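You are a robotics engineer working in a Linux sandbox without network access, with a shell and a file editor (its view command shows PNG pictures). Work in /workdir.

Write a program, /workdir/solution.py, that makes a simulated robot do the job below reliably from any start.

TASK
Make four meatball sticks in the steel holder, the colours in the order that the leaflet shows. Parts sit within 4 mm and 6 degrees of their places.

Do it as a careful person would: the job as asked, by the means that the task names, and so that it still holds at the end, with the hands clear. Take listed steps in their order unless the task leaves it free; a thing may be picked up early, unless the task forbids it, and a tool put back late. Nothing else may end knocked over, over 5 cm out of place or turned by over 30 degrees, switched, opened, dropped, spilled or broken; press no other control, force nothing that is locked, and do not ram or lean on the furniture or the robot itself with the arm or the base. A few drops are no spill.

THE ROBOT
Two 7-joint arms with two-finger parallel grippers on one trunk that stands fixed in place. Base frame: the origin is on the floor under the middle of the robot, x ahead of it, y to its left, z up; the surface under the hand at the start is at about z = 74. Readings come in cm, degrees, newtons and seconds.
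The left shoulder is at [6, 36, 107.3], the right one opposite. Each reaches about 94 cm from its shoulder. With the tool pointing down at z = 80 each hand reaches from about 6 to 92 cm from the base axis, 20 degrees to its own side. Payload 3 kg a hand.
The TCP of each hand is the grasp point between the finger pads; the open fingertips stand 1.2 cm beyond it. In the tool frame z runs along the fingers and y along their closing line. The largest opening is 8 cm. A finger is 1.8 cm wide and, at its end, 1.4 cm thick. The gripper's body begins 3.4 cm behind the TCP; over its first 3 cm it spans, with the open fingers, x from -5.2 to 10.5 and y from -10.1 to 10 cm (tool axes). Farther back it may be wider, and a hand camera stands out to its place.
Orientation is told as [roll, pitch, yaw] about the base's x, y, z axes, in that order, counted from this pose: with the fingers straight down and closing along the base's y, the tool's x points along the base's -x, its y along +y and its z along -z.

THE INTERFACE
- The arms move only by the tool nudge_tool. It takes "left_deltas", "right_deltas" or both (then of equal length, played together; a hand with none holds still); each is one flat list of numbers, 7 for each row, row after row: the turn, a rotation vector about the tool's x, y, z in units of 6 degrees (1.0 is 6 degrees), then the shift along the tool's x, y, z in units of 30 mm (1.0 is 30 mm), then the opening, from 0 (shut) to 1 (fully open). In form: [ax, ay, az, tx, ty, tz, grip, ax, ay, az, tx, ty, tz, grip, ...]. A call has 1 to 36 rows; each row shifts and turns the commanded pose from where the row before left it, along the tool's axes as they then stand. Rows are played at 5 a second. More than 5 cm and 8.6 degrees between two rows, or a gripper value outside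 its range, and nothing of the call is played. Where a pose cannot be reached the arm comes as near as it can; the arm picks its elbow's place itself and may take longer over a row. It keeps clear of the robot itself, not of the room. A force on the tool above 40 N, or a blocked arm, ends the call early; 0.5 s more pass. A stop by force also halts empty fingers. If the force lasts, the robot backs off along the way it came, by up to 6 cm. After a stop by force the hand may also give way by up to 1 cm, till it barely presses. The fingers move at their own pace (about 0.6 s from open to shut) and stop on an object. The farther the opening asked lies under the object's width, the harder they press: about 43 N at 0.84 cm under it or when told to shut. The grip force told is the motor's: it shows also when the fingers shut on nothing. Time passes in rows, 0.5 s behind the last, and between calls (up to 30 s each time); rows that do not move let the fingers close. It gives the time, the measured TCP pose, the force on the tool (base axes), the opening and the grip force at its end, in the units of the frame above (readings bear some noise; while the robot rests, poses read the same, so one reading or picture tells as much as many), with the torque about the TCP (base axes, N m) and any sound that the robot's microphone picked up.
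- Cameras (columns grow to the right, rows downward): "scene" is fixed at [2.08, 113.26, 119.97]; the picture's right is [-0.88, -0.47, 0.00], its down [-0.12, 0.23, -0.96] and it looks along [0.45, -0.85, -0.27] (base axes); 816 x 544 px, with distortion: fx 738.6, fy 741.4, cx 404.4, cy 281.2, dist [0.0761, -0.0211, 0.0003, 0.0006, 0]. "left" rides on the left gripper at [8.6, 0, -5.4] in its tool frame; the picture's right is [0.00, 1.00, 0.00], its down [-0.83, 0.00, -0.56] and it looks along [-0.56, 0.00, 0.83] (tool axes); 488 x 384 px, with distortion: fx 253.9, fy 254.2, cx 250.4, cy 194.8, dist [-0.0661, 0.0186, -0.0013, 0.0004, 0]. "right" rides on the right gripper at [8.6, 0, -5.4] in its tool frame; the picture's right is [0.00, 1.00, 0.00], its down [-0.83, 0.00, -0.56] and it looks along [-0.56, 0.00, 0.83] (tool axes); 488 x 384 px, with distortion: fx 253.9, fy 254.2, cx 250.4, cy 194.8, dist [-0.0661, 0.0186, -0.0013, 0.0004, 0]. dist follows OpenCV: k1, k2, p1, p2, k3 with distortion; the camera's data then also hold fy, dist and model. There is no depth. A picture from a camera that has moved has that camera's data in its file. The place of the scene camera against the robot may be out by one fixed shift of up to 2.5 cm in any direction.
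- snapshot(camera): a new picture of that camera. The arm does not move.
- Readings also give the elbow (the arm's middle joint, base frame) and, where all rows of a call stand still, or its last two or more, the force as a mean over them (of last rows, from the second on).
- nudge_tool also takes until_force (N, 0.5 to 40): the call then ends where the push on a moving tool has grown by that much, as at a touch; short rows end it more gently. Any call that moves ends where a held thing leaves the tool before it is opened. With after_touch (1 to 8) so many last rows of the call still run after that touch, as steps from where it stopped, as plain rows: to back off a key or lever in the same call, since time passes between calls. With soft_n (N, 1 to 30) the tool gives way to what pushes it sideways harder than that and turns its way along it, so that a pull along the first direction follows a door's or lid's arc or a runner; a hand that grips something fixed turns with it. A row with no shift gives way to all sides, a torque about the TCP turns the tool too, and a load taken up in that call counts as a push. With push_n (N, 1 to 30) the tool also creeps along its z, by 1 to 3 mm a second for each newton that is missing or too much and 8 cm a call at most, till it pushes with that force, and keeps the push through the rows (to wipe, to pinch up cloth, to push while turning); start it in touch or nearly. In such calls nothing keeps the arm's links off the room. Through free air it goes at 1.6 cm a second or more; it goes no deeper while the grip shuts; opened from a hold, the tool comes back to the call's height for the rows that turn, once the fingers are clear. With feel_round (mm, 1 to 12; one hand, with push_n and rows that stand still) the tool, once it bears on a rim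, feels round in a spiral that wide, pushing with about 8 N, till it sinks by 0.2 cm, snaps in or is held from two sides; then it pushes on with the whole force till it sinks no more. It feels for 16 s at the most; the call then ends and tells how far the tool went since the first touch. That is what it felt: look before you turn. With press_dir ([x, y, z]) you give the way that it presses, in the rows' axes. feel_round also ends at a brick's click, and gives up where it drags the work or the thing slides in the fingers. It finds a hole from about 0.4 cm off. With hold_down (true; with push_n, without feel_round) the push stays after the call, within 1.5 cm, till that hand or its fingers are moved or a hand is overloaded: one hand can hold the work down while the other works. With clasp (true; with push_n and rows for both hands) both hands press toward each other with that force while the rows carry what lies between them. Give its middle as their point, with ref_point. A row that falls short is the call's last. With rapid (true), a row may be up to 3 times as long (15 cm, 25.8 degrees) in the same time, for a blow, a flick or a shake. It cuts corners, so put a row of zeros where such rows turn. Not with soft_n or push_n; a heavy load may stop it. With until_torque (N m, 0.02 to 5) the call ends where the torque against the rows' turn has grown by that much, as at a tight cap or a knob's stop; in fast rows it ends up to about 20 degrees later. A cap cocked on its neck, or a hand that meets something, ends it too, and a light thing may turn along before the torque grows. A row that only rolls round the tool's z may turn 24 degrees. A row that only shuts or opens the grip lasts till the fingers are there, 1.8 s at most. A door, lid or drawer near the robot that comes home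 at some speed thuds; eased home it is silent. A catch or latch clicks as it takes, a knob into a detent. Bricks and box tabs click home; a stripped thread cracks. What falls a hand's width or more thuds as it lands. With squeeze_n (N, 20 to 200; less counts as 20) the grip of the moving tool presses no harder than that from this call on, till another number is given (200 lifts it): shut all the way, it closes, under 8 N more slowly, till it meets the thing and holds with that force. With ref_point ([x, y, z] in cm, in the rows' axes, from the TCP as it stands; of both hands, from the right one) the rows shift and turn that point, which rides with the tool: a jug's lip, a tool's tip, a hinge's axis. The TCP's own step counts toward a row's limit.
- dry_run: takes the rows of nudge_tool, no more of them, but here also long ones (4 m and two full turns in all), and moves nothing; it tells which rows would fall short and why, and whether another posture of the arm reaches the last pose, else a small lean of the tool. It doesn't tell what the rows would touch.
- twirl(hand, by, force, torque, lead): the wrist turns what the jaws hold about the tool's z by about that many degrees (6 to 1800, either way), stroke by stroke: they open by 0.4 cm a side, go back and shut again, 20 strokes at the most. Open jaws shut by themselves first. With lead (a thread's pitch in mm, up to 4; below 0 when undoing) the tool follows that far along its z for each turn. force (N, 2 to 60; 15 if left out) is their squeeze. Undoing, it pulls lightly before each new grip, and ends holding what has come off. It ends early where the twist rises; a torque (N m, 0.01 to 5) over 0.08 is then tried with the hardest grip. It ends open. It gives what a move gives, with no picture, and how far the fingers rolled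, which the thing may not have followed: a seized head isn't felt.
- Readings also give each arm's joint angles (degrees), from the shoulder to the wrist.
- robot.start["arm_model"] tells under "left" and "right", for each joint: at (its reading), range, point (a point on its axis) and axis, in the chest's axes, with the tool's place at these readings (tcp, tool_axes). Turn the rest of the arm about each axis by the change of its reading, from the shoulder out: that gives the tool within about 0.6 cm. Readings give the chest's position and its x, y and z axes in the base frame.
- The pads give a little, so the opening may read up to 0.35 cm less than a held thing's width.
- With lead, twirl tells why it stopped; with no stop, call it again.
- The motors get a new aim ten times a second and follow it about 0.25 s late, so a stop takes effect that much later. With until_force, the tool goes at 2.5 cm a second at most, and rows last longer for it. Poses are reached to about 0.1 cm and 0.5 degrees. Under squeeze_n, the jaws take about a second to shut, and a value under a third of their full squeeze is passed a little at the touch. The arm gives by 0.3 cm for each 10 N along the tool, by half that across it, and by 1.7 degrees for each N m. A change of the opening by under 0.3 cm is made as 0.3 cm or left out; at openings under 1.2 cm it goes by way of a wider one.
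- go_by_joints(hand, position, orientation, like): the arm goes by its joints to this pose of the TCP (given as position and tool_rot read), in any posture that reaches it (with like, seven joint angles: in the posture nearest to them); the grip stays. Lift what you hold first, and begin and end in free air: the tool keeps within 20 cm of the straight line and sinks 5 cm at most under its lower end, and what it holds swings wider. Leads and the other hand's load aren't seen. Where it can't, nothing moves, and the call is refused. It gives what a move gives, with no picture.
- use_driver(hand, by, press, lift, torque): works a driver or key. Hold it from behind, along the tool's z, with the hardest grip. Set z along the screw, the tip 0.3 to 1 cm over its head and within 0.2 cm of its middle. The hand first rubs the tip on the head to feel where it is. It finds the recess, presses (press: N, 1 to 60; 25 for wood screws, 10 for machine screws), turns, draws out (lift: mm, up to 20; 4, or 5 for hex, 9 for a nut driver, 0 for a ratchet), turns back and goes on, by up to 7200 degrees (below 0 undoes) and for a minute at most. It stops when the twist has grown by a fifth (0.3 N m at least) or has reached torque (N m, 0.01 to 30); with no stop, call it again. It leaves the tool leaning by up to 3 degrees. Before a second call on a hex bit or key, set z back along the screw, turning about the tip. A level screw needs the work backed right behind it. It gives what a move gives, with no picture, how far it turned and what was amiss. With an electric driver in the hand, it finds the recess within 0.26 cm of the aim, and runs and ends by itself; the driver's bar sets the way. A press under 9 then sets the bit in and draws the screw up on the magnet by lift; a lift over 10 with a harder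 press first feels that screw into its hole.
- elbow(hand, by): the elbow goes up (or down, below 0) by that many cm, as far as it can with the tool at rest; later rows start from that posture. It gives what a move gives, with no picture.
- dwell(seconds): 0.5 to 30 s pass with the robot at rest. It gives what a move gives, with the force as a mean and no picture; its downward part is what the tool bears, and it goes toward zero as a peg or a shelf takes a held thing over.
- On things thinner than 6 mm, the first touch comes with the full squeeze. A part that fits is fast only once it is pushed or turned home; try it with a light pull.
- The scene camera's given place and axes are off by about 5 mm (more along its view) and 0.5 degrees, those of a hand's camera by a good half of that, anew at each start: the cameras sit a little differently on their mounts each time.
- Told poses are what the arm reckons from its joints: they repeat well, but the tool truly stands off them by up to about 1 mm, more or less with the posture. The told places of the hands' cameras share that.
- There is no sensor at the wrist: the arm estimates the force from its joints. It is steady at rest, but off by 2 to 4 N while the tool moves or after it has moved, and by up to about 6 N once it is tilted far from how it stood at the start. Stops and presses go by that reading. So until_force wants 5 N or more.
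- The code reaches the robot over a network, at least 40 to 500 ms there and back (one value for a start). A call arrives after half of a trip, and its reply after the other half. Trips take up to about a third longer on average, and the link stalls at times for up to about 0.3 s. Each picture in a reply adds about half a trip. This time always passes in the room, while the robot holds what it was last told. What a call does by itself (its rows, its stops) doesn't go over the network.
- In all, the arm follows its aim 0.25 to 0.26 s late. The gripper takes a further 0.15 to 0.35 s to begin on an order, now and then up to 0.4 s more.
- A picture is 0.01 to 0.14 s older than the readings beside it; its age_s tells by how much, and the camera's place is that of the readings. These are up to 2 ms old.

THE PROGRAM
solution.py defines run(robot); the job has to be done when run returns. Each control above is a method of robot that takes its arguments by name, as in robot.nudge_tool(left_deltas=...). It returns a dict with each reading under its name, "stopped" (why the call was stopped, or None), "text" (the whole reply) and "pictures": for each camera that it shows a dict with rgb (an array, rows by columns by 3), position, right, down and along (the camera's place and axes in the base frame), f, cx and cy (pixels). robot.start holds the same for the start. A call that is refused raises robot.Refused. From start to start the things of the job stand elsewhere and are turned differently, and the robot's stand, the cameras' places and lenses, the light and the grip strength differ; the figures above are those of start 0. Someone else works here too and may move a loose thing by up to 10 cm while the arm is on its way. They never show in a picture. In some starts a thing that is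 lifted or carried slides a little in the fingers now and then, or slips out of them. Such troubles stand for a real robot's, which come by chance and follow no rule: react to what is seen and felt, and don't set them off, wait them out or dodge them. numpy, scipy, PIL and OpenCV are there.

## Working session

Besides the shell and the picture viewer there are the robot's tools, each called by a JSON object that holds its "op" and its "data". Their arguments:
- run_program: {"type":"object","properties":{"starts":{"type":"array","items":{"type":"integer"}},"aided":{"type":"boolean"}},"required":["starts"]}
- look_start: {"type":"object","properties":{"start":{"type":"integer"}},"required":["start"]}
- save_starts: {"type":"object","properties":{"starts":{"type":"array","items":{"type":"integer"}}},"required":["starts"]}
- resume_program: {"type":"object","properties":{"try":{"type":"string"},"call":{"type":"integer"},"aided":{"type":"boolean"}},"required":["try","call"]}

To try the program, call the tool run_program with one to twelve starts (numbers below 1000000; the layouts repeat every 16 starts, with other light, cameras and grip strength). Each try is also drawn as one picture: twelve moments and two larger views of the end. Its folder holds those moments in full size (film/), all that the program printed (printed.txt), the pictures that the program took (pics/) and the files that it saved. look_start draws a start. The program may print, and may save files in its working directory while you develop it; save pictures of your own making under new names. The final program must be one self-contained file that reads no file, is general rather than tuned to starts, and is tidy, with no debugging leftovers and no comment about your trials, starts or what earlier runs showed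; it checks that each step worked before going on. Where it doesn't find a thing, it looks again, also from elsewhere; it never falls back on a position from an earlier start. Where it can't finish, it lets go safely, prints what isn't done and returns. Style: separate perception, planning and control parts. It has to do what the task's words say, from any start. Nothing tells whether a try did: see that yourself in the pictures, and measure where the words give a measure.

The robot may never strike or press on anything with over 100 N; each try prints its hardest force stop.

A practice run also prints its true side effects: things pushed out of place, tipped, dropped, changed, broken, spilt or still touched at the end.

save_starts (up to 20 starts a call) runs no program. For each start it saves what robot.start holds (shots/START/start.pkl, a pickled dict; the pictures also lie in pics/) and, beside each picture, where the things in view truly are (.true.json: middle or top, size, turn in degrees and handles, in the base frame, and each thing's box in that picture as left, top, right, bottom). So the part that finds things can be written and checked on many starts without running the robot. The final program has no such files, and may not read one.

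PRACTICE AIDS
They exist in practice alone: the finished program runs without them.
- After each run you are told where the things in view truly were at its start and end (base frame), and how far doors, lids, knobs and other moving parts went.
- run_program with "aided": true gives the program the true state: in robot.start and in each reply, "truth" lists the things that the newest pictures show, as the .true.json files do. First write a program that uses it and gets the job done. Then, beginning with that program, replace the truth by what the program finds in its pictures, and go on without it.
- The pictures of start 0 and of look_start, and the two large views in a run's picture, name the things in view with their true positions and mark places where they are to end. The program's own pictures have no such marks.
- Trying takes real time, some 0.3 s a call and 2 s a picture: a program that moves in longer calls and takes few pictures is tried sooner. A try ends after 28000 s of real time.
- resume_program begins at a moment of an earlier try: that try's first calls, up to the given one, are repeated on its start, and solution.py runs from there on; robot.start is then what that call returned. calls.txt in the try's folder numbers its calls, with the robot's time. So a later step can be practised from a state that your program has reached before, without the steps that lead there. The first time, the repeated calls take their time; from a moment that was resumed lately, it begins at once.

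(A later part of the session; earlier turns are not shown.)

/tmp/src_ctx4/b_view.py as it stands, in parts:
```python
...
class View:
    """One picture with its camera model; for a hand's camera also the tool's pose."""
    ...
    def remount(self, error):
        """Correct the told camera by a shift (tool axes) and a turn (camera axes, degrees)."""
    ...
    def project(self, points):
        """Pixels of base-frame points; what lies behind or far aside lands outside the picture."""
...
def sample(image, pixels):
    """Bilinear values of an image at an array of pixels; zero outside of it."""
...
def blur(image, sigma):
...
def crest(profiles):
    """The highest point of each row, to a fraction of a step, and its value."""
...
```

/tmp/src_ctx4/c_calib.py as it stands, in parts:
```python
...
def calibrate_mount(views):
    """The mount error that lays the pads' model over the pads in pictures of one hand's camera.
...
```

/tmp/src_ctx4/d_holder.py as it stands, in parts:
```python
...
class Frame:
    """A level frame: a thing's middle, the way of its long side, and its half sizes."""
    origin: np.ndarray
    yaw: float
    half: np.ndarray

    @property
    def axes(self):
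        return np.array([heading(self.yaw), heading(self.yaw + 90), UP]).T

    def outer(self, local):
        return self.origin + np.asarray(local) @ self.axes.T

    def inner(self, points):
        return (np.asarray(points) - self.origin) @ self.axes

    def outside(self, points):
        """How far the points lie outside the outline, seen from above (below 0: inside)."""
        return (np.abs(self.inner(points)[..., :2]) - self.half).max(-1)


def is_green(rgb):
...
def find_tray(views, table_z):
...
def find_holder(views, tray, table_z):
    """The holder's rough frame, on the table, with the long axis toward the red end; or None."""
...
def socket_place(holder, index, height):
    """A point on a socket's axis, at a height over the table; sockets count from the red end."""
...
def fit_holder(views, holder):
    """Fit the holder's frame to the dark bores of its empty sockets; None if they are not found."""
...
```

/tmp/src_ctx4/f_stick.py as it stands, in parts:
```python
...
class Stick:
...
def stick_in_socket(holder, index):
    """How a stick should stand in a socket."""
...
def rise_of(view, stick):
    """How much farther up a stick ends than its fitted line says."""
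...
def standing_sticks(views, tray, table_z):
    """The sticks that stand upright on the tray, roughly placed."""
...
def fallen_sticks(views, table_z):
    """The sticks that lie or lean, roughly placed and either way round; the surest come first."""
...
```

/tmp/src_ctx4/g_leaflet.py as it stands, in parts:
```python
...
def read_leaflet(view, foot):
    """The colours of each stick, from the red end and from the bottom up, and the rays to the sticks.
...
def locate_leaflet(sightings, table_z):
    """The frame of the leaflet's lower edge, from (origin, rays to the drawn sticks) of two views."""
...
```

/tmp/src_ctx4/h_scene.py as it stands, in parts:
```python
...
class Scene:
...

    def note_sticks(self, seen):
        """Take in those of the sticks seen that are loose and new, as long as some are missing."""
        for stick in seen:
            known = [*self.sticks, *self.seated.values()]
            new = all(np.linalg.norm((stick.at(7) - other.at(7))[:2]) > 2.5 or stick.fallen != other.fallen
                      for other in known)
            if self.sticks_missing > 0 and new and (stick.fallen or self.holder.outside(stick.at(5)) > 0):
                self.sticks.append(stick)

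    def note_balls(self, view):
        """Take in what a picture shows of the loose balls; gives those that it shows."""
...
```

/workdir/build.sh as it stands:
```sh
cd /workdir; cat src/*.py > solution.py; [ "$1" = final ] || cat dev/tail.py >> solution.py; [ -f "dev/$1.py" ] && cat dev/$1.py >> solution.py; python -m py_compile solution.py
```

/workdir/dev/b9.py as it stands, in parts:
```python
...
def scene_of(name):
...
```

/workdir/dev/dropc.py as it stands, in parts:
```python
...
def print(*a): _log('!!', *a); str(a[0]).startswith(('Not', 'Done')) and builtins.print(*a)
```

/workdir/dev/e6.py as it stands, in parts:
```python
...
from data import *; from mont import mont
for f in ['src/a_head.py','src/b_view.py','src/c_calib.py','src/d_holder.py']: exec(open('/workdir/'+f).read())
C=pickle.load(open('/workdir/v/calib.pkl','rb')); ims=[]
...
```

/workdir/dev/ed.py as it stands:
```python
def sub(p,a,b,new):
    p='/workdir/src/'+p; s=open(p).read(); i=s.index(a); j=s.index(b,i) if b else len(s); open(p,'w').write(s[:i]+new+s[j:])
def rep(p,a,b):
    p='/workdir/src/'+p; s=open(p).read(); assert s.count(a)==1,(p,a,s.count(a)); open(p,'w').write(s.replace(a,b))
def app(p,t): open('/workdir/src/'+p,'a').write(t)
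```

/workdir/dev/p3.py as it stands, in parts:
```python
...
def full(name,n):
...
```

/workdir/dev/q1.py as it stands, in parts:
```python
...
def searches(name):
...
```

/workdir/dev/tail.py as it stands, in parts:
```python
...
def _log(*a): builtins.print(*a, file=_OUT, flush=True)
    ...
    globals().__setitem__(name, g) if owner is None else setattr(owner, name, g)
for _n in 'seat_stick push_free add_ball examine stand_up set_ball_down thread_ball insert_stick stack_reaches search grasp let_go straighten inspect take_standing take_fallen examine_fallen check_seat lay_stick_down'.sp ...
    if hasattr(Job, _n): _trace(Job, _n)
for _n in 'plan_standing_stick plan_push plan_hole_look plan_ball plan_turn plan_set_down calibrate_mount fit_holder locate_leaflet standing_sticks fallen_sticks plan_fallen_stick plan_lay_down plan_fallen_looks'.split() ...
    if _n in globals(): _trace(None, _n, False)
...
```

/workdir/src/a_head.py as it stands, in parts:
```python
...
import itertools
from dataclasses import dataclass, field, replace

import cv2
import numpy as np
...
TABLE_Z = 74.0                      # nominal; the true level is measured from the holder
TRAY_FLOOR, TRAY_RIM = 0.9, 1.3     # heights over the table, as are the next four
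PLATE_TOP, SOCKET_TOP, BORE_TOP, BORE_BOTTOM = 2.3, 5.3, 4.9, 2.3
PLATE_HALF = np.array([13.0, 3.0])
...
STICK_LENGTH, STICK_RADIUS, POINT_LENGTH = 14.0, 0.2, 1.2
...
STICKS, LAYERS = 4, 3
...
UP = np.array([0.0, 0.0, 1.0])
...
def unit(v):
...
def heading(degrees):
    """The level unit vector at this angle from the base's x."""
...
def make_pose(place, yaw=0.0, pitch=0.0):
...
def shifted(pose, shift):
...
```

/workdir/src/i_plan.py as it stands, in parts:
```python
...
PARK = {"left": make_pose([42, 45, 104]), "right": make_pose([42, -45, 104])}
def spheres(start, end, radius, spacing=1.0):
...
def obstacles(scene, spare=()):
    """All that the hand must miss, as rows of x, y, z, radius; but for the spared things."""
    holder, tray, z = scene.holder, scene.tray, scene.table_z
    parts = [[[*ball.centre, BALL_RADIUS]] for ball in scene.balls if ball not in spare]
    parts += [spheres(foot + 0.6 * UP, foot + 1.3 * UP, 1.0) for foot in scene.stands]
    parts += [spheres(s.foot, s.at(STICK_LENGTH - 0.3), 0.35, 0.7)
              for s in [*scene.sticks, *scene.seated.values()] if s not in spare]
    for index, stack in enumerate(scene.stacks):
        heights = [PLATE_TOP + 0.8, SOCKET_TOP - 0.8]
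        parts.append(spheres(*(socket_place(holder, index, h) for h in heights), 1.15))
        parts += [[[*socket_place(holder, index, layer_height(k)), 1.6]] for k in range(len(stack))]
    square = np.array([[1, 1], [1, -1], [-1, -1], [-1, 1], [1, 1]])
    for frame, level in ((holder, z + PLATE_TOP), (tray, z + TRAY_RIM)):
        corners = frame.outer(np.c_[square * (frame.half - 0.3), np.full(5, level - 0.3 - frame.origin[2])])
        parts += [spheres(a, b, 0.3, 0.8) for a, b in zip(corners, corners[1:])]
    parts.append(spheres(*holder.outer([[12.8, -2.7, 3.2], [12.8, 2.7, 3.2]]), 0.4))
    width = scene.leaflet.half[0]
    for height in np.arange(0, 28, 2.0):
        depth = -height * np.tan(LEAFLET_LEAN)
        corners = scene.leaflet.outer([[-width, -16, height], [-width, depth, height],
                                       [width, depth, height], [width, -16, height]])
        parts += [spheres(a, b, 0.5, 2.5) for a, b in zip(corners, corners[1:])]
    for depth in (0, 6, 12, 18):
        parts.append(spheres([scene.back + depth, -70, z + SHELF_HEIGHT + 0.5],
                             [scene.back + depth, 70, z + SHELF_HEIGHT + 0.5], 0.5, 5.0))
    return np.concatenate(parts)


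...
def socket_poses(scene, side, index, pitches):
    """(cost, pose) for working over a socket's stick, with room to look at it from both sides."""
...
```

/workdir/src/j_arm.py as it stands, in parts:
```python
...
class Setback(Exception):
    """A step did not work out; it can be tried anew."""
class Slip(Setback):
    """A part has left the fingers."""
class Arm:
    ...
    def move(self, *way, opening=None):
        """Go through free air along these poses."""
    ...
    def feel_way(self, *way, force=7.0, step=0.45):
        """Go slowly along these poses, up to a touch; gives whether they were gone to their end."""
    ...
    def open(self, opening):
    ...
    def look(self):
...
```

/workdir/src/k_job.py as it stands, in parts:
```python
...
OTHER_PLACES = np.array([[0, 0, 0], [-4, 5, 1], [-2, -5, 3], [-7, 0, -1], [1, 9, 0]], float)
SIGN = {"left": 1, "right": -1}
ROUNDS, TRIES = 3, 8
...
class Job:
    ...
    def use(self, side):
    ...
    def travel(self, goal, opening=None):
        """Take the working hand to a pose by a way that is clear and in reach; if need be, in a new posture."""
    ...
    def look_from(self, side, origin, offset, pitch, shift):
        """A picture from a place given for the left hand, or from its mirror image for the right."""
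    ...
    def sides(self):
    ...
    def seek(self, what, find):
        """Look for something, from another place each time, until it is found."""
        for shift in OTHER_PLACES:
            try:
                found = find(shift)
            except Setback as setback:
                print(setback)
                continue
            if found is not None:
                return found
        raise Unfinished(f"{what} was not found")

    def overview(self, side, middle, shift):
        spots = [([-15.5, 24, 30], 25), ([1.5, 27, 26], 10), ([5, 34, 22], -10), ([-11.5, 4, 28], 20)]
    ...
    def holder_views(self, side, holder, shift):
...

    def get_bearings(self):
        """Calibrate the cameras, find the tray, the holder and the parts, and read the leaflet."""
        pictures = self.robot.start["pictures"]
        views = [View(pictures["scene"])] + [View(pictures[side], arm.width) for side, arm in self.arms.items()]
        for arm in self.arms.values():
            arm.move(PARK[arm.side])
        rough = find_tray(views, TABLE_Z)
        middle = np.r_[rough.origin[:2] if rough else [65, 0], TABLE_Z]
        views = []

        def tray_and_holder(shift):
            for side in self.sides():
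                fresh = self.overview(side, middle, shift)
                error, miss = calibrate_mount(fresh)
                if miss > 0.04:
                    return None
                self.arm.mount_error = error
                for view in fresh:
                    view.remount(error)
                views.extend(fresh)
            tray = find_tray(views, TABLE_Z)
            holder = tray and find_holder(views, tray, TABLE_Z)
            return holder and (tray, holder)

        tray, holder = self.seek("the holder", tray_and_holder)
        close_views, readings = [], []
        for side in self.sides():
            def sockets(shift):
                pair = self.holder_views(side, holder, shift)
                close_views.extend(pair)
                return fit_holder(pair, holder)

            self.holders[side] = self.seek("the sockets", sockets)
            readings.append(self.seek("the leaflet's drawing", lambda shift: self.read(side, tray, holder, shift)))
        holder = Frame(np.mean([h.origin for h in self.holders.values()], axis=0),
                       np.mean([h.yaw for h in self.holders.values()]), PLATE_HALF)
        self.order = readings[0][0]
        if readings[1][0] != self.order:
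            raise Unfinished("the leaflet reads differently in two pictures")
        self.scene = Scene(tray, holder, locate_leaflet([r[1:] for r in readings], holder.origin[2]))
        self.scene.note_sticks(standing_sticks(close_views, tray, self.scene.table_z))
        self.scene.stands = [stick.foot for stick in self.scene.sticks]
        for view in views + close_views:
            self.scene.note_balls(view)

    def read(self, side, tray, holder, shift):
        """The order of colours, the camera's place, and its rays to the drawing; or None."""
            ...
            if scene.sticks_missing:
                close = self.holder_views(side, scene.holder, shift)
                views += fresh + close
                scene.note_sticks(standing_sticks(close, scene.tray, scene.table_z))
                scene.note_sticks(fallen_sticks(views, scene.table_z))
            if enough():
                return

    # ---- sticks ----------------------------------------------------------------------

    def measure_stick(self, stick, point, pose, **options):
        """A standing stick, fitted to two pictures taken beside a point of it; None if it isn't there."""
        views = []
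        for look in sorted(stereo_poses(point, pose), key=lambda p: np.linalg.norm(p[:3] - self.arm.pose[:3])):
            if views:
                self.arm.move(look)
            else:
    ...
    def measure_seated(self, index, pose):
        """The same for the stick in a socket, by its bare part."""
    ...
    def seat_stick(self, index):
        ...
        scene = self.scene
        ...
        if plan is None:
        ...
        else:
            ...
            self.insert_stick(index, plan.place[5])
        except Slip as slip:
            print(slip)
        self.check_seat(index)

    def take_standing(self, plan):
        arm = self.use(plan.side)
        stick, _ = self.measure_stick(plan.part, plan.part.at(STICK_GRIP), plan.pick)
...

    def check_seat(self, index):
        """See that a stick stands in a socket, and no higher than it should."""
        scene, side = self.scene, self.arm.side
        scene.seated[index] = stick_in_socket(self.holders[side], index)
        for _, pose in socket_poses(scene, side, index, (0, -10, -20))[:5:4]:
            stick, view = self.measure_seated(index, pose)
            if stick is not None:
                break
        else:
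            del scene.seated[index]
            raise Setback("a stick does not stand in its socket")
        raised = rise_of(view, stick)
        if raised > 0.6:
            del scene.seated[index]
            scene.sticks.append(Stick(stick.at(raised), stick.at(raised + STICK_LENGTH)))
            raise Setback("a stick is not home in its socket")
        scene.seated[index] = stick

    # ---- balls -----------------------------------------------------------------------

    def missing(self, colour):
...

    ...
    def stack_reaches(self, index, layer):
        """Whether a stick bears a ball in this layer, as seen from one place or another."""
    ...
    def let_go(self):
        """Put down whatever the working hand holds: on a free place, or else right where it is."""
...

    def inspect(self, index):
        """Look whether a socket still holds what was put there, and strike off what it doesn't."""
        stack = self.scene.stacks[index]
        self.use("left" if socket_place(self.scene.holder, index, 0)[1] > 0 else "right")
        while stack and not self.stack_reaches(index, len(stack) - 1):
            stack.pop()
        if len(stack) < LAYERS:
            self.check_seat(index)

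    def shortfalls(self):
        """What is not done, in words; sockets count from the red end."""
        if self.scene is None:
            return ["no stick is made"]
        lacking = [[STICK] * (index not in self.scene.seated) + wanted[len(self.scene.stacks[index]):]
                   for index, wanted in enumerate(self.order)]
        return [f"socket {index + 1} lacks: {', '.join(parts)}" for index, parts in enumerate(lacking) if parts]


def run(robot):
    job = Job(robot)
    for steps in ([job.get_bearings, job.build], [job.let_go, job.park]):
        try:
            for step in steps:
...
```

View /workdir/v/t.png

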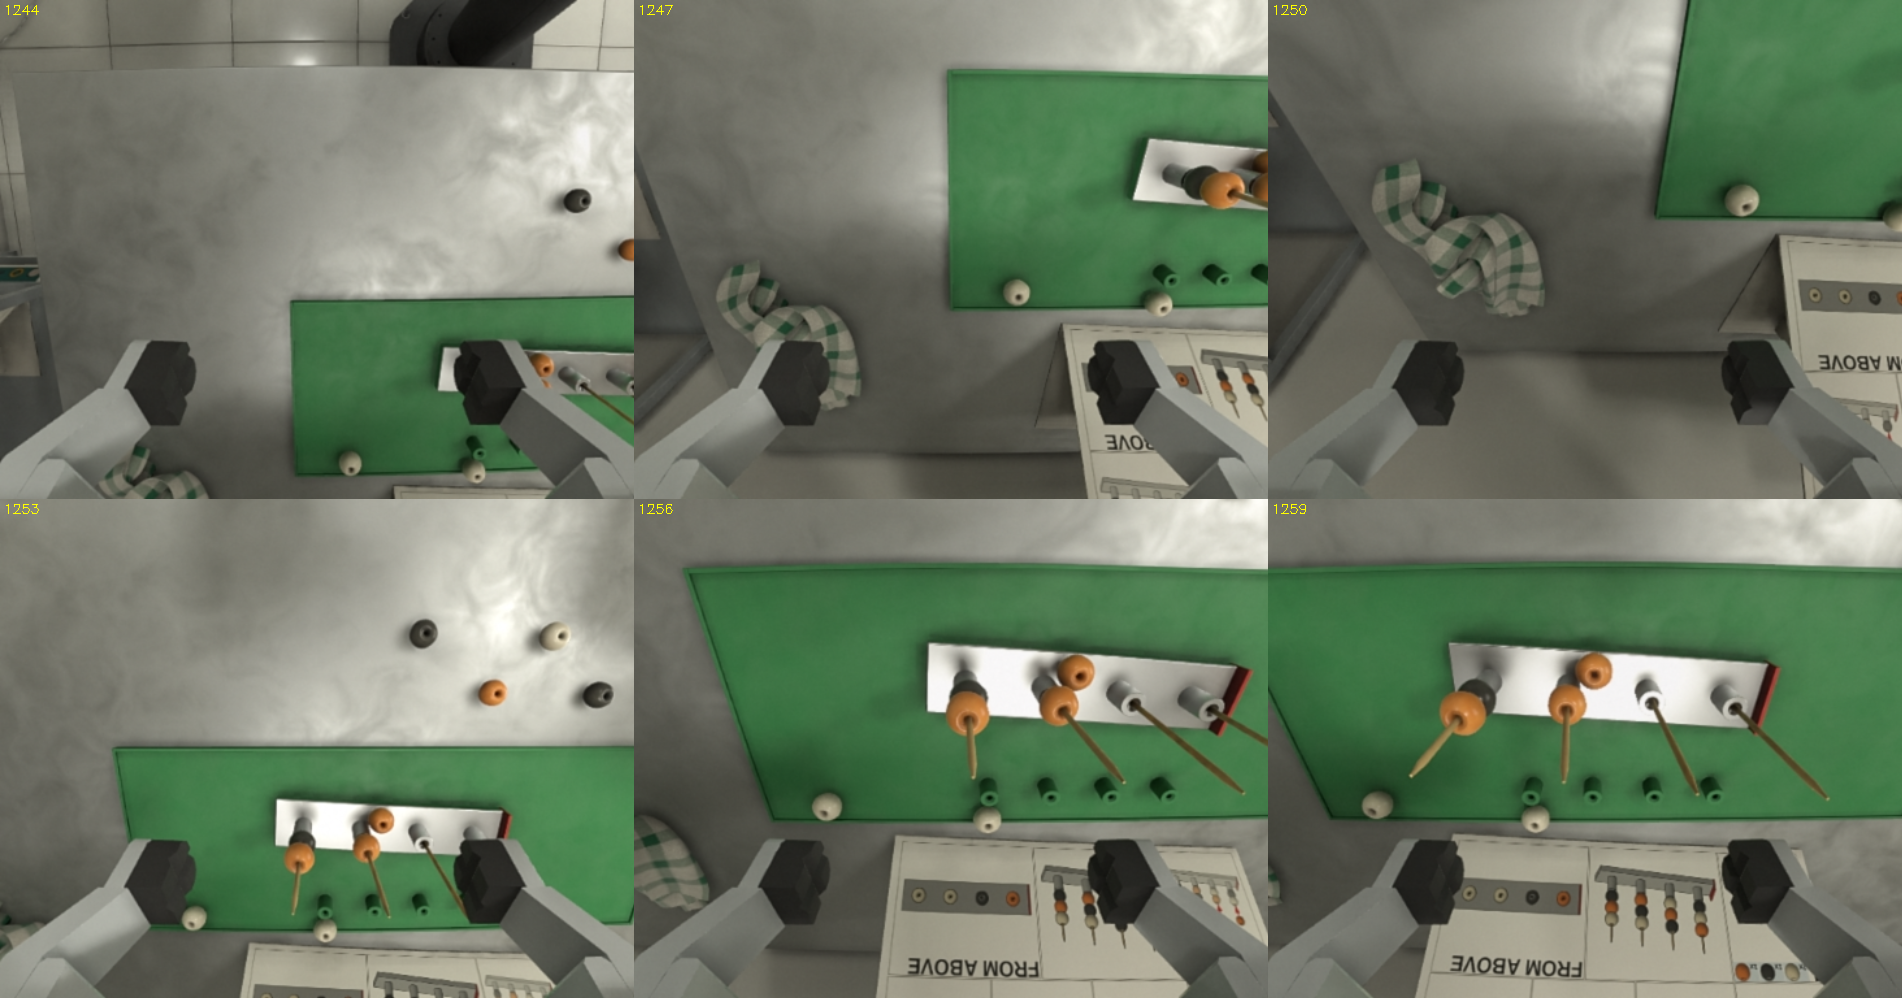

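```bash
cd /workdir && cat > /tmp/e.py <<'E'
exec(open('/workdir/dev/ed.py').read())
app('d_holder.py','''

def fit_plate(views, holder):
    """Fit the holder's frame to the outline of its plate against the tray, whatever stands on it; or None."""
    length, width = PLATE_HALF
    edges = [((-length + 1, -width), (length - 2, -width), (0, -1)), ((-length + 1, width), (length - 2, width), (0, 1)),
             ((-length, -width + 0.5), (-length, width - 0.5), (-1, 0))]
    outline = np.concatenate([np.linspace([*a, PLATE_TOP], [*b, PLATE_TOP], 24) for a, b, _ in edges])
    normals = np.repeat([[*normal, 0] for *_, normal in edges], 24, axis=0)
    for reach in (2.0, 0.8):
        offsets, seen = np.arange(-reach, reach, 0.05), []
        for view in views:
            pixels = view.project(holder.outer(outline[:, None] + normals[:, None] * offsets[:, None]))
            at, _ = crest(np.gradient(sample(blur(is_green(view.smooth).astype(np.float32), 1.0), pixels), axis=1))
            seen.append(holder.outer(outline + normals * np.interp(at, range(len(offsets)), offsets)[:, None]))

        def moved(p):
            return Frame(np.r_[p[:2], holder.origin[2]], p[2], PLATE_HALF)

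        def misses(p):
            return ((moved(p).inner(np.array(seen)) - outline) * normals).sum(2)

        best = least_squares(lambda p: misses(p).ravel(), np.r_[holder.origin[:2], holder.yaw], loss="cauchy", f_scale=0.1).x
        shown, holder = (np.abs(misses(best)) < 0.2).reshape(len(views), 3, -1).mean((0, 2)), moved(best)
    return holder if shown.min() > 0.3 else None
''')
E
python /tmp/e.py; cat > dev/q3.py <<'E'
exec(open('/workdir/dev/q1.py').read().rsplit('if __name__',1)[0])
rng=np.random.default_rng(0)
for name in ['012_start10','012_start5','012_start8','012_start4','012_start6','012_start9','013_start7','013_start13','014_start12','014_start11']:
    sc=scene_of(name); t=open(glob.glob('/workdir/runs/%s*'%name)[0]+'/out.txt').read()
    for blk,m in list(zip(t.split('= fit_holder'),re.findall(r'fit_holder  -> Frame\(origin=array\(\[([^\]]*)\]\), yaw=np.float64\(([^)]*)',t))):
        ns=[int(n) for n in re.findall(r'look V(\d+)',blk)][-2:]; o=np.array([float(x) for x in m[0].split(',')]); y=float(m[1])
        h=fit_plate([RV(name,n) for n in ns],Frame(o+np.r_[rng.uniform(-1,1,2),0],y+rng.uniform(-3,3),PLATE_HALF))
        print(name,ns,h and (h.origin-o,round(h.yaw-y,2)))
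for ns in list(searches('014_start11'))[5:14]:
    vs=[RV('014_start11',n) for n in ns]
    for k in (0,6):
      if len(vs)>k+5:
        r=find_holder(vs[k:k+4],sc.tray,74); h=r and fit_plate(vs[k+4:k+6],r); print(ns[k],r and r.origin,h and (h.origin,round(h.yaw,2)))
E
python dev/q3.py
```

```text
012_start10 [31, 34] (array([0.01, 0.04, 0.  ]), np.float64(-0.01))
012_start10 [42, 45] (array([0.02, 0.12, 0.  ]), np.float64(-0.03))
012_start5 [31, 34] (array([-0.02, -0.  ,  0.  ]), np.float64(-0.16))
012_start5 [42, 45] (array([0.01, 0.03, 0.  ]), np.float64(0.02))
012_start8 [31, 34] (array([-0.  ,  0.08,  0.  ]), np.float64(-0.06))
012_start8 [42, 45] (array([0.  , 0.04, 0.  ]), np.float64(-0.11))
012_start4 [31, 34] (array([0.01, 0.09, 0.  ]), np.float64(0.02))
012_start4 [42, 45] (array([-0.  ,  0.04,  0.  ]), np.float64(-0.1))
012_start6 [31, 34] (array([0.01, 0.02, 0.  ]), np.float64(-0.09))
012_start6 [42, 45] (array([-0.02,  0.12,  0.  ]), np.float64(-0.22))
012_start9 [31, 34] (array([-0.01, -0.02,  0.  ]), np.float64(-0.05))
012_start9 [42, 45] (array([0.  , 0.03, 0.  ]), np.float64(-0.22))
013_start7 [31, 34] (array([0.  , 0.03, 0.  ]), np.float64(-0.08))
013_start7 [42, 45] (array([0.04, 0.04, 0.  ]), np.float64(-0.15))
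013_start13 [31, 34] (array([-0.02,  0.04,  0.  ]), np.float64(0.05))
013_start13 [42, 45] (array([-0.02,  0.12,  0.  ]), np.float64(-0.19))
014_start12 [31, 34] (array([ 0.  , -0.02,  0.  ]), np.float64(-0.11))
014_start12 [42, 45] (array([-0.  ,  0.04,  0.  ]), np.float64(-0.18))
014_start11 [31, 34] (array([0.01, 0.02, 0.  ]), np.float64(-0.04))
014_start11 [42, 45] (array([-0.01,  0.07,  0.  ]), np.float64(-0.16))
1244 [ 66.25 -17.35  74.  ] (array([ 65.88, -16.88,  74.  ]), np.float64(86.27))
1264 [ 66.8  -16.17  74.  ] (array([ 66.02, -16.61,  74.  ]), np.float64(86.25))
1282 [ 66.48 -16.33  74.  ] (array([ 66.  , -16.65,  74.  ]), np.float64(86.23))
1302 [ 65.88 -16.43  74.  ] (array([ 65.85, -16.81,  74.  ]), np.float64(86.21))
1320 [ 66.29 -17.56  74.  ] (array([ 65.83, -16.82,  74.  ]), np.float64(86.26))
1340 [ 66.49 -16.17  74.  ] (array([ 65.99, -16.64,  74.  ]), np.float64(86.25))
1358 [ 66.42 -16.47  74.  ] (array([ 66.08, -15.81,  74.  ]), np.float64(86.34))
1378 [ 65.88 -16.25  74.  ] (array([ 65.88, -16.86,  74.  ]), np.float64(86.32))
1396 [ 65.95 -16.3   74.  ] (array([ 65.86, -16.81,  74.  ]), np.float64(86.19))
1416 [ 66.51 -16.33  74.  ] (array([ 66.02, -16.61,  74.  ]), np.float64(86.28))
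1442 [ 66.14 -17.27  74.  ] (array([ 65.86, -16.88,  74.  ]), np.float64(86.27))
1462 [ 66.38 -15.38  74.  ] (array([ 66.01, -16.57,  74.  ]), np.float64(86.32))
1486 [ 66.47 -16.35  74.  ] (array([ 66.01, -16.72,  74.  ]), np.float64(86.26))
1506 [ 65.85 -16.42  74.  ] (array([ 65.85, -16.82,  74.  ]), np.float64(86.22))
1524 [ 66.27 -17.58  74.  ] (array([ 65.82, -16.81,  74.  ]), np.float64(86.3))
1544 [ 66.51 -16.16  74.  ] (array([ 65.99, -16.65,  74.  ]), np.float64(86.32))
1562 [ 66.42 -16.48  74.  ] None
1582 [ 65.88 -16.38  74.  ] (array([ 65.9 , -16.83,  74.  ]), np.float64(86.3))
```

```bash
cd /workdir && cat > /tmp/e.py <<'E'
exec(open('/workdir/dev/ed.py').read())
sub('d_holder.py','def fit_plate(',None,'''def fit_plate(views, holder):
    """Fit the holder's frame to three edges of its plate against the tray, whatever it holds; or None."""
    length, width = PLATE_HALF
    edges = [((1 - length, -width), (length - 2, -width)), ((length - 2, width), (1 - length, width)),
             ((-length, width - 0.3), (-length, 0.3 - width))]
    outline = np.array([np.linspace([*a, PLATE_TOP], [*b, PLATE_TOP], 24) for a, b in edges])
    normals = unit(np.cross(outline[:, -1:] - outline[:, :1], UP))
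    greens = [blur(is_green(view.smooth).astype(np.float32), 1.0) for view in views]

    def placed(p):
        return Frame(np.r_[p[:2], holder.origin[2]], p[2], PLATE_HALF)

    best = np.r_[holder.origin[:2], holder.yaw]
    for reach in (2.0, 0.8):
        offsets = np.arange(-reach, reach, 0.05)
        probes = placed(best).outer(outline[:, :, None] + normals[:, :, None] * offsets[:, None])
        rises = np.gradient([sample(green, view.project(probes)) for view, green in zip(views, greens)], axis=-1)
        at, rise = (a.reshape(rises.shape[:-1]) for a in crest(rises.reshape(-1, len(offsets))))
        seen = placed(best).outer(outline + normals * (offsets[0] + 0.05 * at[..., None]))

        def misses(p):
            return ((placed(p).inner(seen) - outline) * normals).sum(-1)

        best = least_squares(lambda p: misses(p)[rise > 0.05], best, loss="cauchy", f_scale=0.1).x
    shown = ((np.abs(misses(best)) < 0.15) & (rise > 0.05)).mean(2).max(0)
    if DBG: print(shown)
    return placed(best) if shown.min() > 0.45 else None
''')
E
python /tmp/e.py; sed -i 's/^rng=/DBG=1;rng=/' dev/q3.py; python dev/q3.py | paste - - | cut -c1-200
```

```text
[1. 1. 1.]	012_start10 [31, 34] (array([0.01, 0.04, 0.  ]), np.float64(-0.02))
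[1. 1. 1.]	012_start10 [42, 45] (array([0.02, 0.13, 0.  ]), np.float64(-0.03))
[1. 1. 1.]	012_start5 [31, 34] (array([-0.02, -0.  ,  0.  ]), np.float64(-0.16))
[1. 1. 1.]	012_start5 [42, 45] (array([0.01, 0.03, 0.  ]), np.float64(0.02))
[1. 1. 1.]	012_start8 [31, 34] (array([-0.  ,  0.08,  0.  ]), np.float64(-0.06))
[1. 1. 1.]	012_start8 [42, 45] (array([0.  , 0.04, 0.  ]), np.float64(-0.11))
[1. 1. 1.]	012_start4 [31, 34] (array([0.01, 0.09, 0.  ]), np.float64(0.02))
[1. 1. 1.]	012_start4 [42, 45] (array([-0.  ,  0.05,  0.  ]), np.float64(-0.1))
[1. 1. 1.]	012_start6 [31, 34] (array([0.01, 0.03, 0.  ]), np.float64(-0.08))
[1. 1. 1.]	012_start6 [42, 45] (array([-0.02,  0.12,  0.  ]), np.float64(-0.21))
[0.83 1.   1.  ]	012_start9 [31, 34] (array([-0.01, -0.01,  0.  ]), np.float64(-0.05))
[1. 1. 1.]	012_start9 [42, 45] (array([0.  , 0.04, 0.  ]), np.float64(-0.23))
[1. 1. 1.]	013_start7 [31, 34] (array([0.  , 0.03, 0.  ]), np.float64(-0.08))
[1. 1. 1.]	013_start7 [42, 45] (array([0.04, 0.04, 0.  ]), np.float64(-0.15))
[1. 1. 1.]	013_start13 [31, 34] (array([-0.02,  0.04,  0.  ]), np.float64(0.05))
[1. 1. 1.]	013_start13 [42, 45] (array([-0.02,  0.13,  0.  ]), np.float64(-0.2))
[1. 1. 1.]	014_start12 [31, 34] (array([ 0.  , -0.02,  0.  ]), np.float64(-0.11))
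[1. 1. 1.]	014_start12 [42, 45] (array([-0.  ,  0.04,  0.  ]), np.float64(-0.18))
[1. 1. 1.]	014_start11 [31, 34] (array([0.01, 0.02, 0.  ]), np.float64(-0.04))
[1. 1. 1.]	014_start11 [42, 45] (array([-0.01,  0.08,  0.  ]), np.float64(-0.16))
[0.75 1.   1.  ]	1244 [ 66.25 -17.35  74.  ] (array([ 65.88, -16.88,  74.  ]), np.float64(86.27))
[0.79 1.   0.58]	1264 [ 66.8  -16.17  74.  ] (array([ 66.01, -16.61,  74.  ]), np.float64(86.24))
[0.79 1.   0.83]	1282 [ 66.48 -16.33  74.  ] (array([ 66.  , -16.66,  74.  ]), np.float64(86.23))
[0.75 1.   0.54]	1302 [ 65.88 -16.43  74.  ] (array([ 65.85, -16.8 ,  74.  ]), np.float64(86.2))
[0.75 1.   1.  ]	1320 [ 66.29 -17.56  74.  ] (array([ 65.83, -16.82,  74.  ]), np.float64(86.26))
[0.71 1.   0.88]	1340 [ 66.49 -16.17  74.  ] (array([ 65.99, -16.64,  74.  ]), np.float64(86.25))
[0.83 1.   0.42]	1358 [ 66.42 -16.47  74.  ] None
[0.83 1.   1.  ]	1378 [ 65.88 -16.25  74.  ] (array([ 65.88, -16.86,  74.  ]), np.float64(86.33))
[0.92 1.   0.67]	1396 [ 65.95 -16.3   74.  ] (array([ 65.86, -16.81,  74.  ]), np.float64(86.19))
[0.83 1.   0.62]	1416 [ 66.51 -16.33  74.  ] (array([ 66.02, -16.61,  74.  ]), np.float64(86.27))
[0.75 1.   1.  ]	1442 [ 66.14 -17.27  74.  ] (array([ 65.86, -16.88,  74.  ]), np.float64(86.27))
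[0.79 1.   0.58]	1462 [ 66.38 -15.38  74.  ] (array([ 66.  , -16.57,  74.  ]), np.float64(86.32))
[0.79 1.   0.83]	1486 [ 66.47 -16.35  74.  ] (array([ 66.01, -16.71,  74.  ]), np.float64(86.25))
[0.79 1.   0.54]	1506 [ 65.85 -16.42  74.  ] (array([ 65.84, -16.82,  74.  ]), np.float64(86.21))
[0.75 1.   1.  ]	1524 [ 66.27 -17.58  74.  ] (array([ 65.82, -16.81,  74.  ]), np.float64(86.32))
[0.71 1.   0.92]	1544 [ 66.51 -16.16  74.  ] (array([ 66.  , -16.65,  74.  ]), np.float64(86.32))
[0.83 1.   0.42]	1562 [ 66.42 -16.48  74.  ] None
[0.79 0.96 1.  ]	1582 [ 65.88 -16.38  74.  ] (array([ 65.9 , -16.84,  74.  ]), np.float64(86.31))
```

```bash
cd /workdir && cat > /tmp/e.py <<'E'
exec(open('/workdir/dev/ed.py').read())
rep('d_holder.py','    if DBG: print(shown)\n','')
rep('d_holder.py','shown.min() > 0.45','shown.min() > 0.5')
sub('k_job.py','    def get_bearings(','    # ---- sticks','''    def get_bearings(self):
        """Calibrate the cameras, find the tray, the holder and the parts, and read the leaflet."""
        pictures = self.robot.start["pictures"]
        rough = find_tray([View(pictures["scene"])] + [View(pictures[side], arm.width)
                                                       for side, arm in self.arms.items()], TABLE_Z)
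        middle = np.r_[rough.origin[:2] if rough else MIDDLE_OF_REACH, TABLE_Z]
        for arm in self.arms.values():
            arm.move(PARK[arm.side])
        views, close_views = [], []

        def tray_and_holder(shift):
            for side in self.sides():
                fresh = self.overview(side, middle, shift)
                error, miss = calibrate_mount(fresh)
                if miss > 0.04:
                    return None
                self.arm.mount_error = error
                for view in fresh:
                    view.remount(error)
                views.extend(fresh)
            tray = find_tray(views, TABLE_Z)
            holder = tray and find_holder(views, tray, TABLE_Z)
            return holder and (tray, holder)

        def sockets(side, shift):
            close_views.extend(self.holder_views(side, holder, shift))
            return fit_holder(close_views[-2:], holder)

        tray, holder = self.seek("the holder", tray_and_holder)
        self.holders = {side: self.seek("the sockets", partial(sockets, side)) for side in self.sides()}
        holder = Frame(np.mean([h.origin for h in self.holders.values()], axis=0),
                       np.mean([h.yaw for h in self.holders.values()]), PLATE_HALF)
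        self.order, leaflet = self.seek("the leaflet's drawing", partial(self.read, tray, holder, []))
        self.scene = Scene(tray, holder, leaflet)
        self.scene.note_sticks(standing_sticks(close_views, tray, self.scene.table_z))
        self.scene.stands = [stick.foot for stick in self.scene.sticks]
        for view in views + close_views:
            self.scene.note_balls(view)

    def read(self, tray, holder, readings, shift):
        """The order of colours and the leaflet's place, once two readings agree; else None."""
        foot = np.array([tray.origin[0] + tray.half[1] + 4.5, holder.origin[1], holder.origin[2]])
        for side in self.sides():
            view = self.look_from(side, foot, np.array([-8.5, 7, 24]), -25, shift * [1, 0.7, 1])
            if reading := read_leaflet(view, foot):
                order, sighting = reading[0], (view.origin, reading[1])
                for earlier_order, earlier_sighting in readings:
                    if earlier_order == order:
                        return order, locate_leaflet([earlier_sighting, sighting], holder.origin[2])
                readings.append((order, sighting))
        return None

    def search(self, enough=lambda: True):
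        """Look the table over anew, from other places than last time, until enough is known."""
        scene, views = self.scene, []
        self.searches += 1
        shift = OTHER_PLACES[self.searches % len(OTHER_PLACES)]
        for side in self.sides():
            wide = self.overview(side, np.r_[scene.tray.origin[:2], scene.table_z], shift)
            rough = find_holder(wide, scene.tray, scene.table_z) or scene.holder
            close = self.holder_views(side, rough, shift)
            holder = fit_plate(close, rough)
            if holder and np.abs(holder.corners - self.holders[side].corners).max() > 0.4:
                print("the holder has been moved")
                self.holders = dict.fromkeys(self.holders, holder)
                scene.move_holder(holder)
            views += wide + close
            for view in wide + close:
                scene.note_balls(view)
            if scene.sticks_missing:
                scene.note_sticks(standing_sticks(close, scene.tray, scene.table_z))
                scene.note_sticks(fallen_sticks(views, scene.table_z))
            if holder and enough():
                return

''')
rep('k_job.py','SIGN = {','MIDDLE_OF_REACH = (65.0, 0.0)\nSIGN = {')
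rep('a_head.py','from dataclasses import dataclass, field, replace\n','from dataclasses import dataclass, field, replace\nfrom functools import partial\n')
rep('d_holder.py','''    def outer(self, local):''','''    @property
    def corners(self):
        return self.outer(np.c_[[[1, 1], [1, -1], [-1, -1], [-1, 1]] * self.half, np.zeros(4)])

    def outer(self, local):''')
rep('h_scene.py','''    def note_sticks(self''','''    def move_holder(self, holder):
        self.holder, self.seated = holder, {index: stick_in_socket(holder, index) for index in self.seated}

    def note_sticks(self''')
rep('i_plan.py','''    square = np.array([[1, 1], [1, -1], [-1, -1], [-1, 1], [1, 1]])
    for frame, level in ((holder, z + PLATE_TOP), (tray, z + TRAY_RIM)):
        corners = frame.outer(np.c_[square * (frame.half - 0.3), np.full(5, level - 0.3 - frame.origin[2])])
        parts += [spheres(a, b, 0.3, 0.8) for a, b in zip(corners, corners[1:])]
''','''    for frame, level in ((holder, z + PLATE_TOP), (tray, z + TRAY_RIM)):
        corners = Frame(np.r_[frame.origin[:2], level - 0.3], frame.yaw, frame.half - 0.3).corners
        parts += [spheres(a, b, 0.3, 0.8) for a, b in zip(corners, np.roll(corners, 1, axis=0))]
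''')
rep('k_job.py','''        except Slip as slip:
            print(slip)
        self.check_seat(index)
''','''        except Setback as setback:
            print(setback)
            self.let_go()
        if not self.check_seat(index):
            self.review(index)
''')
sub('k_job.py','    def check_seat(','    # ---- balls','''    def check_seat(self, index):
        """Whether a stick stands in a socket. One that stands too high counts as a loose one."""
        scene, side = self.scene, self.arm.side
        scene.seated[index] = stick_in_socket(self.holders[side], index)
        for _, pose in socket_poses(scene, side, index, (0, -10, -20))[:5:4]:
            stick, view = self.measure_seated(index, pose)
            if stick is not None:
                break
        else:
            del scene.seated[index]
            return False
        raised = rise_of(view, stick)
        if raised > 0.6:
            del scene.seated[index]
            scene.sticks.append(Stick(stick.at(raised), stick.at(raised + STICK_LENGTH)))
            raise Setback("a stick is not home in its socket")
        scene.seated[index] = stick
        return True

''')
rep('k_job.py','''        except Slip as slip:
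            print(slip)
        if not self.stack_reaches(index, layer):
            raise Setback(f"a {colour} is not on its stick")
        scene.stacks[index].append(colour)
''','''        except Setback as setback:
            print(setback)
            self.let_go()
        if self.stack_reaches(index, layer):
            scene.stacks[index].append(colour)
        else:
            self.review(index)
''')
sub('k_job.py','    def inspect(','    def shortfalls(','''    def inspect(self, index):
        """Look once more whether a socket's stick is full."""
        self.use(self.nearer_side(index))
        if len(self.scene.stacks[index]) < LAYERS or not self.stack_reaches(index, LAYERS - 1):
            self.review(index)

    def review(self, index):
        """Something is amiss at a socket: see where the holder stands and what the socket really holds."""
        stack = self.scene.stacks[index]
        self.search()
        self.use(self.nearer_side(index))
        while len(stack) < LAYERS and self.stack_reaches(index, len(stack)):
            stack.append(self.order[index][len(stack)])
        while stack and not self.stack_reaches(index, len(stack) - 1):
            stack.pop()
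        if len(stack) < LAYERS and not self.check_seat(index):
            raise Setback(f"no stick stands in socket {index + 1}")

    def nearer_side(self, index):
        return "left" if socket_place(self.scene.holder, index, 0)[1] > 0 else "right"

''')
E
python /tmp/e.py; grep -n "Slip" src/*.py; sed -i "s/inspect take_standing/inspect review take_standing/; s/calibrate_mount fit_holder/calibrate_mount fit_plate fit_holder/" dev/tail.py
```

```text
src/j_arm.py:11:class Slip(Setback):
src/j_arm.py:33:            raise Slip(f"a part slipped out of the {self.side} hand")
```

```bash
cd /workdir && cat > /tmp/e.py <<'E'
exec(open('/workdir/dev/ed.py').read())
rep('j_arm.py','''class Slip(Setback):
    """A part has left the fingers."""


''','')
rep('j_arm.py','raise Slip(','raise Setback(')
E
python /tmp/e.py; sed -i 's/^_OUT = /Slip = Setback\n_OUT = /' dev/tail.py
cat > dev/shove.py <<'E'


# ---- DEV: shove the holder on purpose ----
_rng = np.random.default_rng(int(_time.time() * 1000) % 2 ** 31)
def _shove(s):
    s.use('right'); a = s.arm
    p = make_pose(s.scene.holder.outer([-16.0, _rng.uniform(-2, 2), 2.7]), 90, -20)
    s.travel(shifted(p, 8 * UP), 0.0); a.move(p)
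    a.feel_way(shifted(p, _rng.uniform(3.5, 6) * heading(90)), force=30); a.move(p); a.move(shifted(p, 22 * UP)); a.look()
    _log('SHOVED')
_N = dict(seat_stick=0, add_ball=0)
def _wrap(name, at):
    f = getattr(Job, name)
    def g(s, index):
        _N[name] += 1
        if _N[name] in at: _shove(s)
        return f(s, index)
    setattr(Job, name, g)
_wrap('seat_stick', (3,)); _wrap('add_ball', (7,))
def print(*a): _log('!!', *a); str(a[0]).startswith(('Not', 'Done')) and builtins.print(*a)
E
sh build.sh shove && echo ok
```

```text
ok
```

{"op": "run_program", "data": {"starts": [3,11], "aided": true}}

```text
start 3: the program ran to its end; ended at 661 s after 577 calls; force stops 0; side effects: none; picture: runs/015_start3/film.png
truly, at the start (base frame, cm): bamboo stick middle [71.9, 14.3, 81.9], turned -90.0 degrees; bamboo stick middle [71.9, 8.3, 81.9], turned -90.0 degrees; bamboo stick middle [71.5, 2.3, 81.9], turned -90.0 degrees; bamboo stick middle [71.4, -4.2, 81.9], turned -90.0 degrees; pierced black meatball middle [54.4, -21.4, 76.1], turned 83.0 degrees; pierced fish ball middle [62.2, -20.0, 76.1], turned -156.0 degrees; pierced prawn ball middle [39.5, 14.9, 75.2], turned -68.0 degrees; pierced black meatball middle [45.4, 31.6, 75.2], turned -50.0 degrees; pierced fish ball middle [80.7, 38.6, 75.2], turned 155.0 degrees; pierced prawn ball middle [61.6, 33.0, 76.1], turned -130.0 degrees; pierced black meatball middle [54.0, -15.5, 76.1], turned -15.0 degrees; pierced prawn ball middle [66.5, -31.0, 75.2], turned -32.0 degrees; pierced prawn ball middle [48.2, 16.1, 75.2], turned 162.0 degrees; pierced black meatball middle [82.0, -27.9, 75.2], turned 158.0 degrees; pierced fish ball middle [69.0, 42.0, 75.2], turned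 -149.0 degrees; pierced fish ball middle [71.1, -10.3, 76.1], turned 12.0 degrees
truly, at the end (base frame, cm): bamboo stick middle [60.2, 20.5, 83.3], turned -88.0 degrees; bamboo stick middle [60.5, 14.0, 83.3], turned -88.0 degrees; bamboo stick middle [60.8, 1.2, 83.3], turned -116.0 degrees; bamboo stick middle [60.6, 7.6, 83.3], turned -92.0 degrees; pierced black meatball middle [60.5, 7.6, 83.0], turned 82.0 degrees; pierced fish ball middle [60.8, 1.2, 85.4], turned -157.0 degrees; pierced prawn ball middle [60.6, 7.6, 80.5], turned -67.0 degrees; pierced black meatball middle [60.2, 20.5, 80.5], turned -52.0 degrees; pierced fish ball middle [60.5, 14.0, 80.5], turned 158.0 degrees; pierced prawn ball middle [60.2, 20.5, 85.4], turned -72.0 degrees; pierced black meatball middle [60.4, 14.0, 85.4], turned -17.0 degrees; pierced prawn ball middle [60.8, 1.2, 83.0], turned 65.0 degrees; pierced prawn ball middle [60.4, 14.0, 83.0], turned 156.0 degrees; pierced black meatball middle [60.9, 1.2, 80.5], turned 99.0 degrees; pierced fish ball middle [60.2, 20.5, 83.0], turned -73.0 degrees; pierced fish ball middle [60.6, 7.6, 85.4], turned 58.0 degrees
Done: four meatball sticks stand in the holder.

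start 11: the program ran to its end; ended at 894 s after 675 calls; force stops 0; side effects: none; picture: runs/015_start11/film.png
truly, at the start (base frame, cm): bamboo stick middle [77.0, -5.7, 81.9], turned -90.0 degrees; bamboo stick middle [77.0, -11.7, 81.9], turned -90.0 degrees; bamboo stick middle [76.4, -17.7, 81.9], turned -90.0 degrees; bamboo stick middle [76.4, -24.2, 81.9], turned -90.0 degrees; pierced black meatball middle [58.1, -37.2, 76.2], turned 140.0 degrees; pierced fish ball middle [80.3, -23.9, 76.1], turned 171.0 degrees; pierced prawn ball middle [48.8, -3.6, 75.2], turned 166.0 degrees; pierced black meatball middle [59.3, 11.4, 76.1], turned -47.0 degrees; pierced fish ball middle [75.3, 22.5, 75.2], turned -134.0 degrees; pierced prawn ball middle [66.6, 11.8, 76.1], turned -149.0 degrees; pierced black meatball middle [62.7, -36.3, 76.1], turned 88.0 degrees; pierced prawn ball middle [72.2, -51.3, 75.2], turned 40.0 degrees; pierced prawn ball middle [68.3, 2.3, 76.1], turned -40.0 degrees; pierced black meatball middle [74.8, -35.7, 76.1], turned 89.0 degrees; pierced fish ball middle [71.8, -11.7, 76.1], turned -93.0 degrees; pierced fish ball middle [78.6, -40.6, 76.1], turned 159.0 degrees
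truly, at the end (base frame, cm): bamboo stick middle [65.8, -0.4, 83.3], turned -91.0 degrees; bamboo stick middle [65.7, -6.9, 83.3], turned -90.0 degrees; bamboo stick middle [65.6, -13.4, 83.3], turned -87.0 degrees; bamboo stick middle [65.6, -19.8, 83.3], turned -97.0 degrees; pierced black meatball middle [65.6, -13.5, 83.0], turned -125.0 degrees; pierced fish ball middle [65.6, -13.4, 85.4], turned 171.0 degrees; pierced prawn ball middle [65.6, -13.4, 80.5], turned 165.0 degrees; pierced black meatball middle [65.8, -0.4, 80.5], turned -45.0 degrees; pierced fish ball middle [65.8, -0.4, 83.0], turned -74.0 degrees; pierced prawn ball middle [65.7, -6.9, 83.0], turned -103.0 degrees; pierced black meatball middle [65.5, -19.8, 80.5], turned 89.0 degrees; pierced prawn ball middle [65.5, -19.7, 83.0], turned 128.0 degrees; pierced prawn ball middle [65.8, -0.4, 85.4], turned -49.0 degrees; pierced black meatball middle [65.8, -6.9, 85.4], turned 105.0 degrees; pierced fish ball middle [65.7, -6.9, 80.5], turned -92.0 degrees; pierced fish ball middle [65.6, -19.8, 85.4], turned 158.0 degrees
Done: four meatball sticks stand in the holder.
```

```bash
cd /workdir && for r in runs/015_start3 runs/015_start11; do echo $r; grep -n "!!\|SHOVED\|fit_plate\|DRY\|^real\|stopped" $r/out.txt | cut -c1-200; done
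```

```text
runs/015_start3
64:      #69 l 16 F [60.71, 14.75, 88.71] [-0.1, -1.3, 0.1] w 0.35 [-0.5, -0.1, 2.1] stopped in row 16 (left hand): the force on the tool changed by as much as was asked; the commanded pose now l
94:      #90 l 16 F [60.73, 8.24, 88.64] [-0.3, -1.8, 0.3] w 0.35 [-0.2, -1.0, 1.8] stopped in row 16 (left hand): the force on the tool changed by as much as was asked; the commanded pose now l
112:SHOVED
135:      #122 r 16 F [60.78, 1.62, 88.62] [0.0, 7.1, 0.1] w 0.35 [0.4, 0.6, 0.8] stopped in row 15 (right hand): the force on the tool changed by as much as was asked; the commanded pose now 
166:      = fit_plate  -> None
182:      = fit_plate  -> Frame(origin=array([60.65,  7.71, 73.87]), yaw=np.float64(91.62204310953007), half=array([13.,  3.]))
183:!! the holder has been moved
211:!! no stick stands in socket 3
241:      #211 l 16 F [60.84, 4.4, 88.64] [-0.1, 4.4, 0.0] w 0.35 [-2.2, -0.7, 1.0] stopped in row 16 (left hand): the force on the tool changed by as much as was asked; the commanded pose now l
275:      #235 l 16 F [60.24, -2.0, 84.14] [-0.1, -64.3, 0.3] w 0.32 [-2.0, 2.4, 4.5] stopped in row 14 (left hand): the force on the tool changed by as much as was asked; the commanded pose now l
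474:SHOVED
512:!! a prawn ball did not go onto its stick
546:      = fit_plate  -> Frame(origin=array([60.64, 10.77, 73.87]), yaw=np.float64(91.7325943311813), half=array([13.,  3.]))
547:!! the holder has been moved
781:!! Done: four meatball sticks stand in the holder.
783:real 578.9154098033905 cpu 27.698617616
runs/015_start11
59:      #64 r 16 F [65.65, -5.31, 88.78] [0.1, -12.4, -0.1] w 0.36 [0.0, 0.3, 0.6] stopped in row 16 (right hand): the force on the tool changed by as much as was asked; the commanded pose now 
89:      #85 r 16 F [65.71, -11.83, 88.79] [0.1, -2.2, 0.2] w 0.36 [0.4, 0.4, -0.4] stopped in row 15 (right hand): the force on the tool changed by as much as was asked; the commanded pose now 
106:SHOVED
129:      #115 r 16 F [65.7, -18.28, 88.73] [-0.1, 3.9, 0.0] w 0.36 [0.7, -0.1, -0.3] stopped in row 16 (right hand): the force on the tool changed by as much as was asked; the commanded pose now 
160:      = fit_plate  -> Frame(origin=array([ 65.61, -12.78,  73.98]), yaw=np.float64(88.49208695663981), half=array([13.,  3.]))
161:!! the holder has been moved
189:!! no stick stands in socket 3
235:        #198 r 9 F [44.82, 10.79, 75.48] [0.2, 29.7, 90.0] w 2.02 [0.7, -0.5, 0.3] stopped in row 9 (right hand): the force on the tool changed by as much as was asked; the commanded pose now l
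244:      #206 r 16 F [64.18, -15.98, 84.04] [0.6, -60.3, -0.5] w 0.29 [1.0, 1.2, 0.3] stopped in row 16 (right hand): the force on the tool changed by as much as was asked; the commanded pose now 
268:      #222 r 3  [75.93, -24.78, 92.53] [0.0, -0.1, 0.2] w 0.0 [0.1, 0.3, -0.7] stopped in row 3 (right hand): the held thing left the tool; the commanded pose is now the measured one
270:!! a part slipped out of the right hand
281:!! a stick is not where it was
297:    = fit_plate  -> Frame(origin=array([ 65.63, -12.69,  73.98]), yaw=np.float64(88.43681219969935), half=array([13.,  3.]))
341:        #278 r 9 F [44.86, 10.69, 75.51] [0.1, 29.9, 90.6] w 2.02 [0.5, -0.5, -0.7] stopped in row 9 (right hand): the force on the tool changed by as much as was asked; the commanded pose now l
349:      #285 r 16 F [63.97, -22.47, 84.1] [0.3, -60.1, -0.3] w 0.29 [1.6, 0.6, -1.5] stopped in row 16 (right hand): the force on the tool changed by as much as was asked; the commanded pose now 
547:SHOVED
554:!! a prawn ball is not where it was
571:    = fit_plate  -> Frame(origin=array([ 65.82, -10.03,  73.98]), yaw=np.float64(88.81030369680313), half=array([13.,  3.]))
572:!! the holder has been moved
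638:!! a prawn ball is not where it was
655:    = fit_plate  -> None
669:    = fit_plate  -> Frame(origin=array([ 65.73, -10.23,  73.98]), yaw=np.float64(88.72191126562257), half=array([13.,  3.]))
676:!! a prawn ball is not where it was
687:      #531 DRY left hand would fall short: row 2, 3 (row 2: joint 1 at its end (1 is at the shoulder); short by 0.4 cm and 0.0 degrees; another posture of the arm reaches the last pose)
688:      #532 DRY left hand would fall short: row 4 (row 4: joint 1 at its end (1 is at the shoulder); short by 10.9 cm and 13.0 degrees; another posture of the arm reaches the last pose)
689:      #533 DRY left hand would fall short: row 3, 4 (row 3: joint 1 at its end (1 is at the shoulder); short by 2.1 cm and 1.0 degrees; another posture of the arm reaches the last pose)
690:      #534 DRY left hand would fall short: row 4 (row 4: joint 1 at its end (1 is at the shoulder); short by 10.3 cm and 10.0 degrees; another posture of the arm reaches the last pose)
698:    = fit_plate  -> None
712:    = fit_plate  -> Frame(origin=array([ 65.72, -10.23,  73.98]), yaw=np.float64(88.66004807388576), half=array([13.,  3.]))
883:!! Done: four meatball sticks stand in the holder.
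885:real 742.1448750495911 cpu 40.208074304
```

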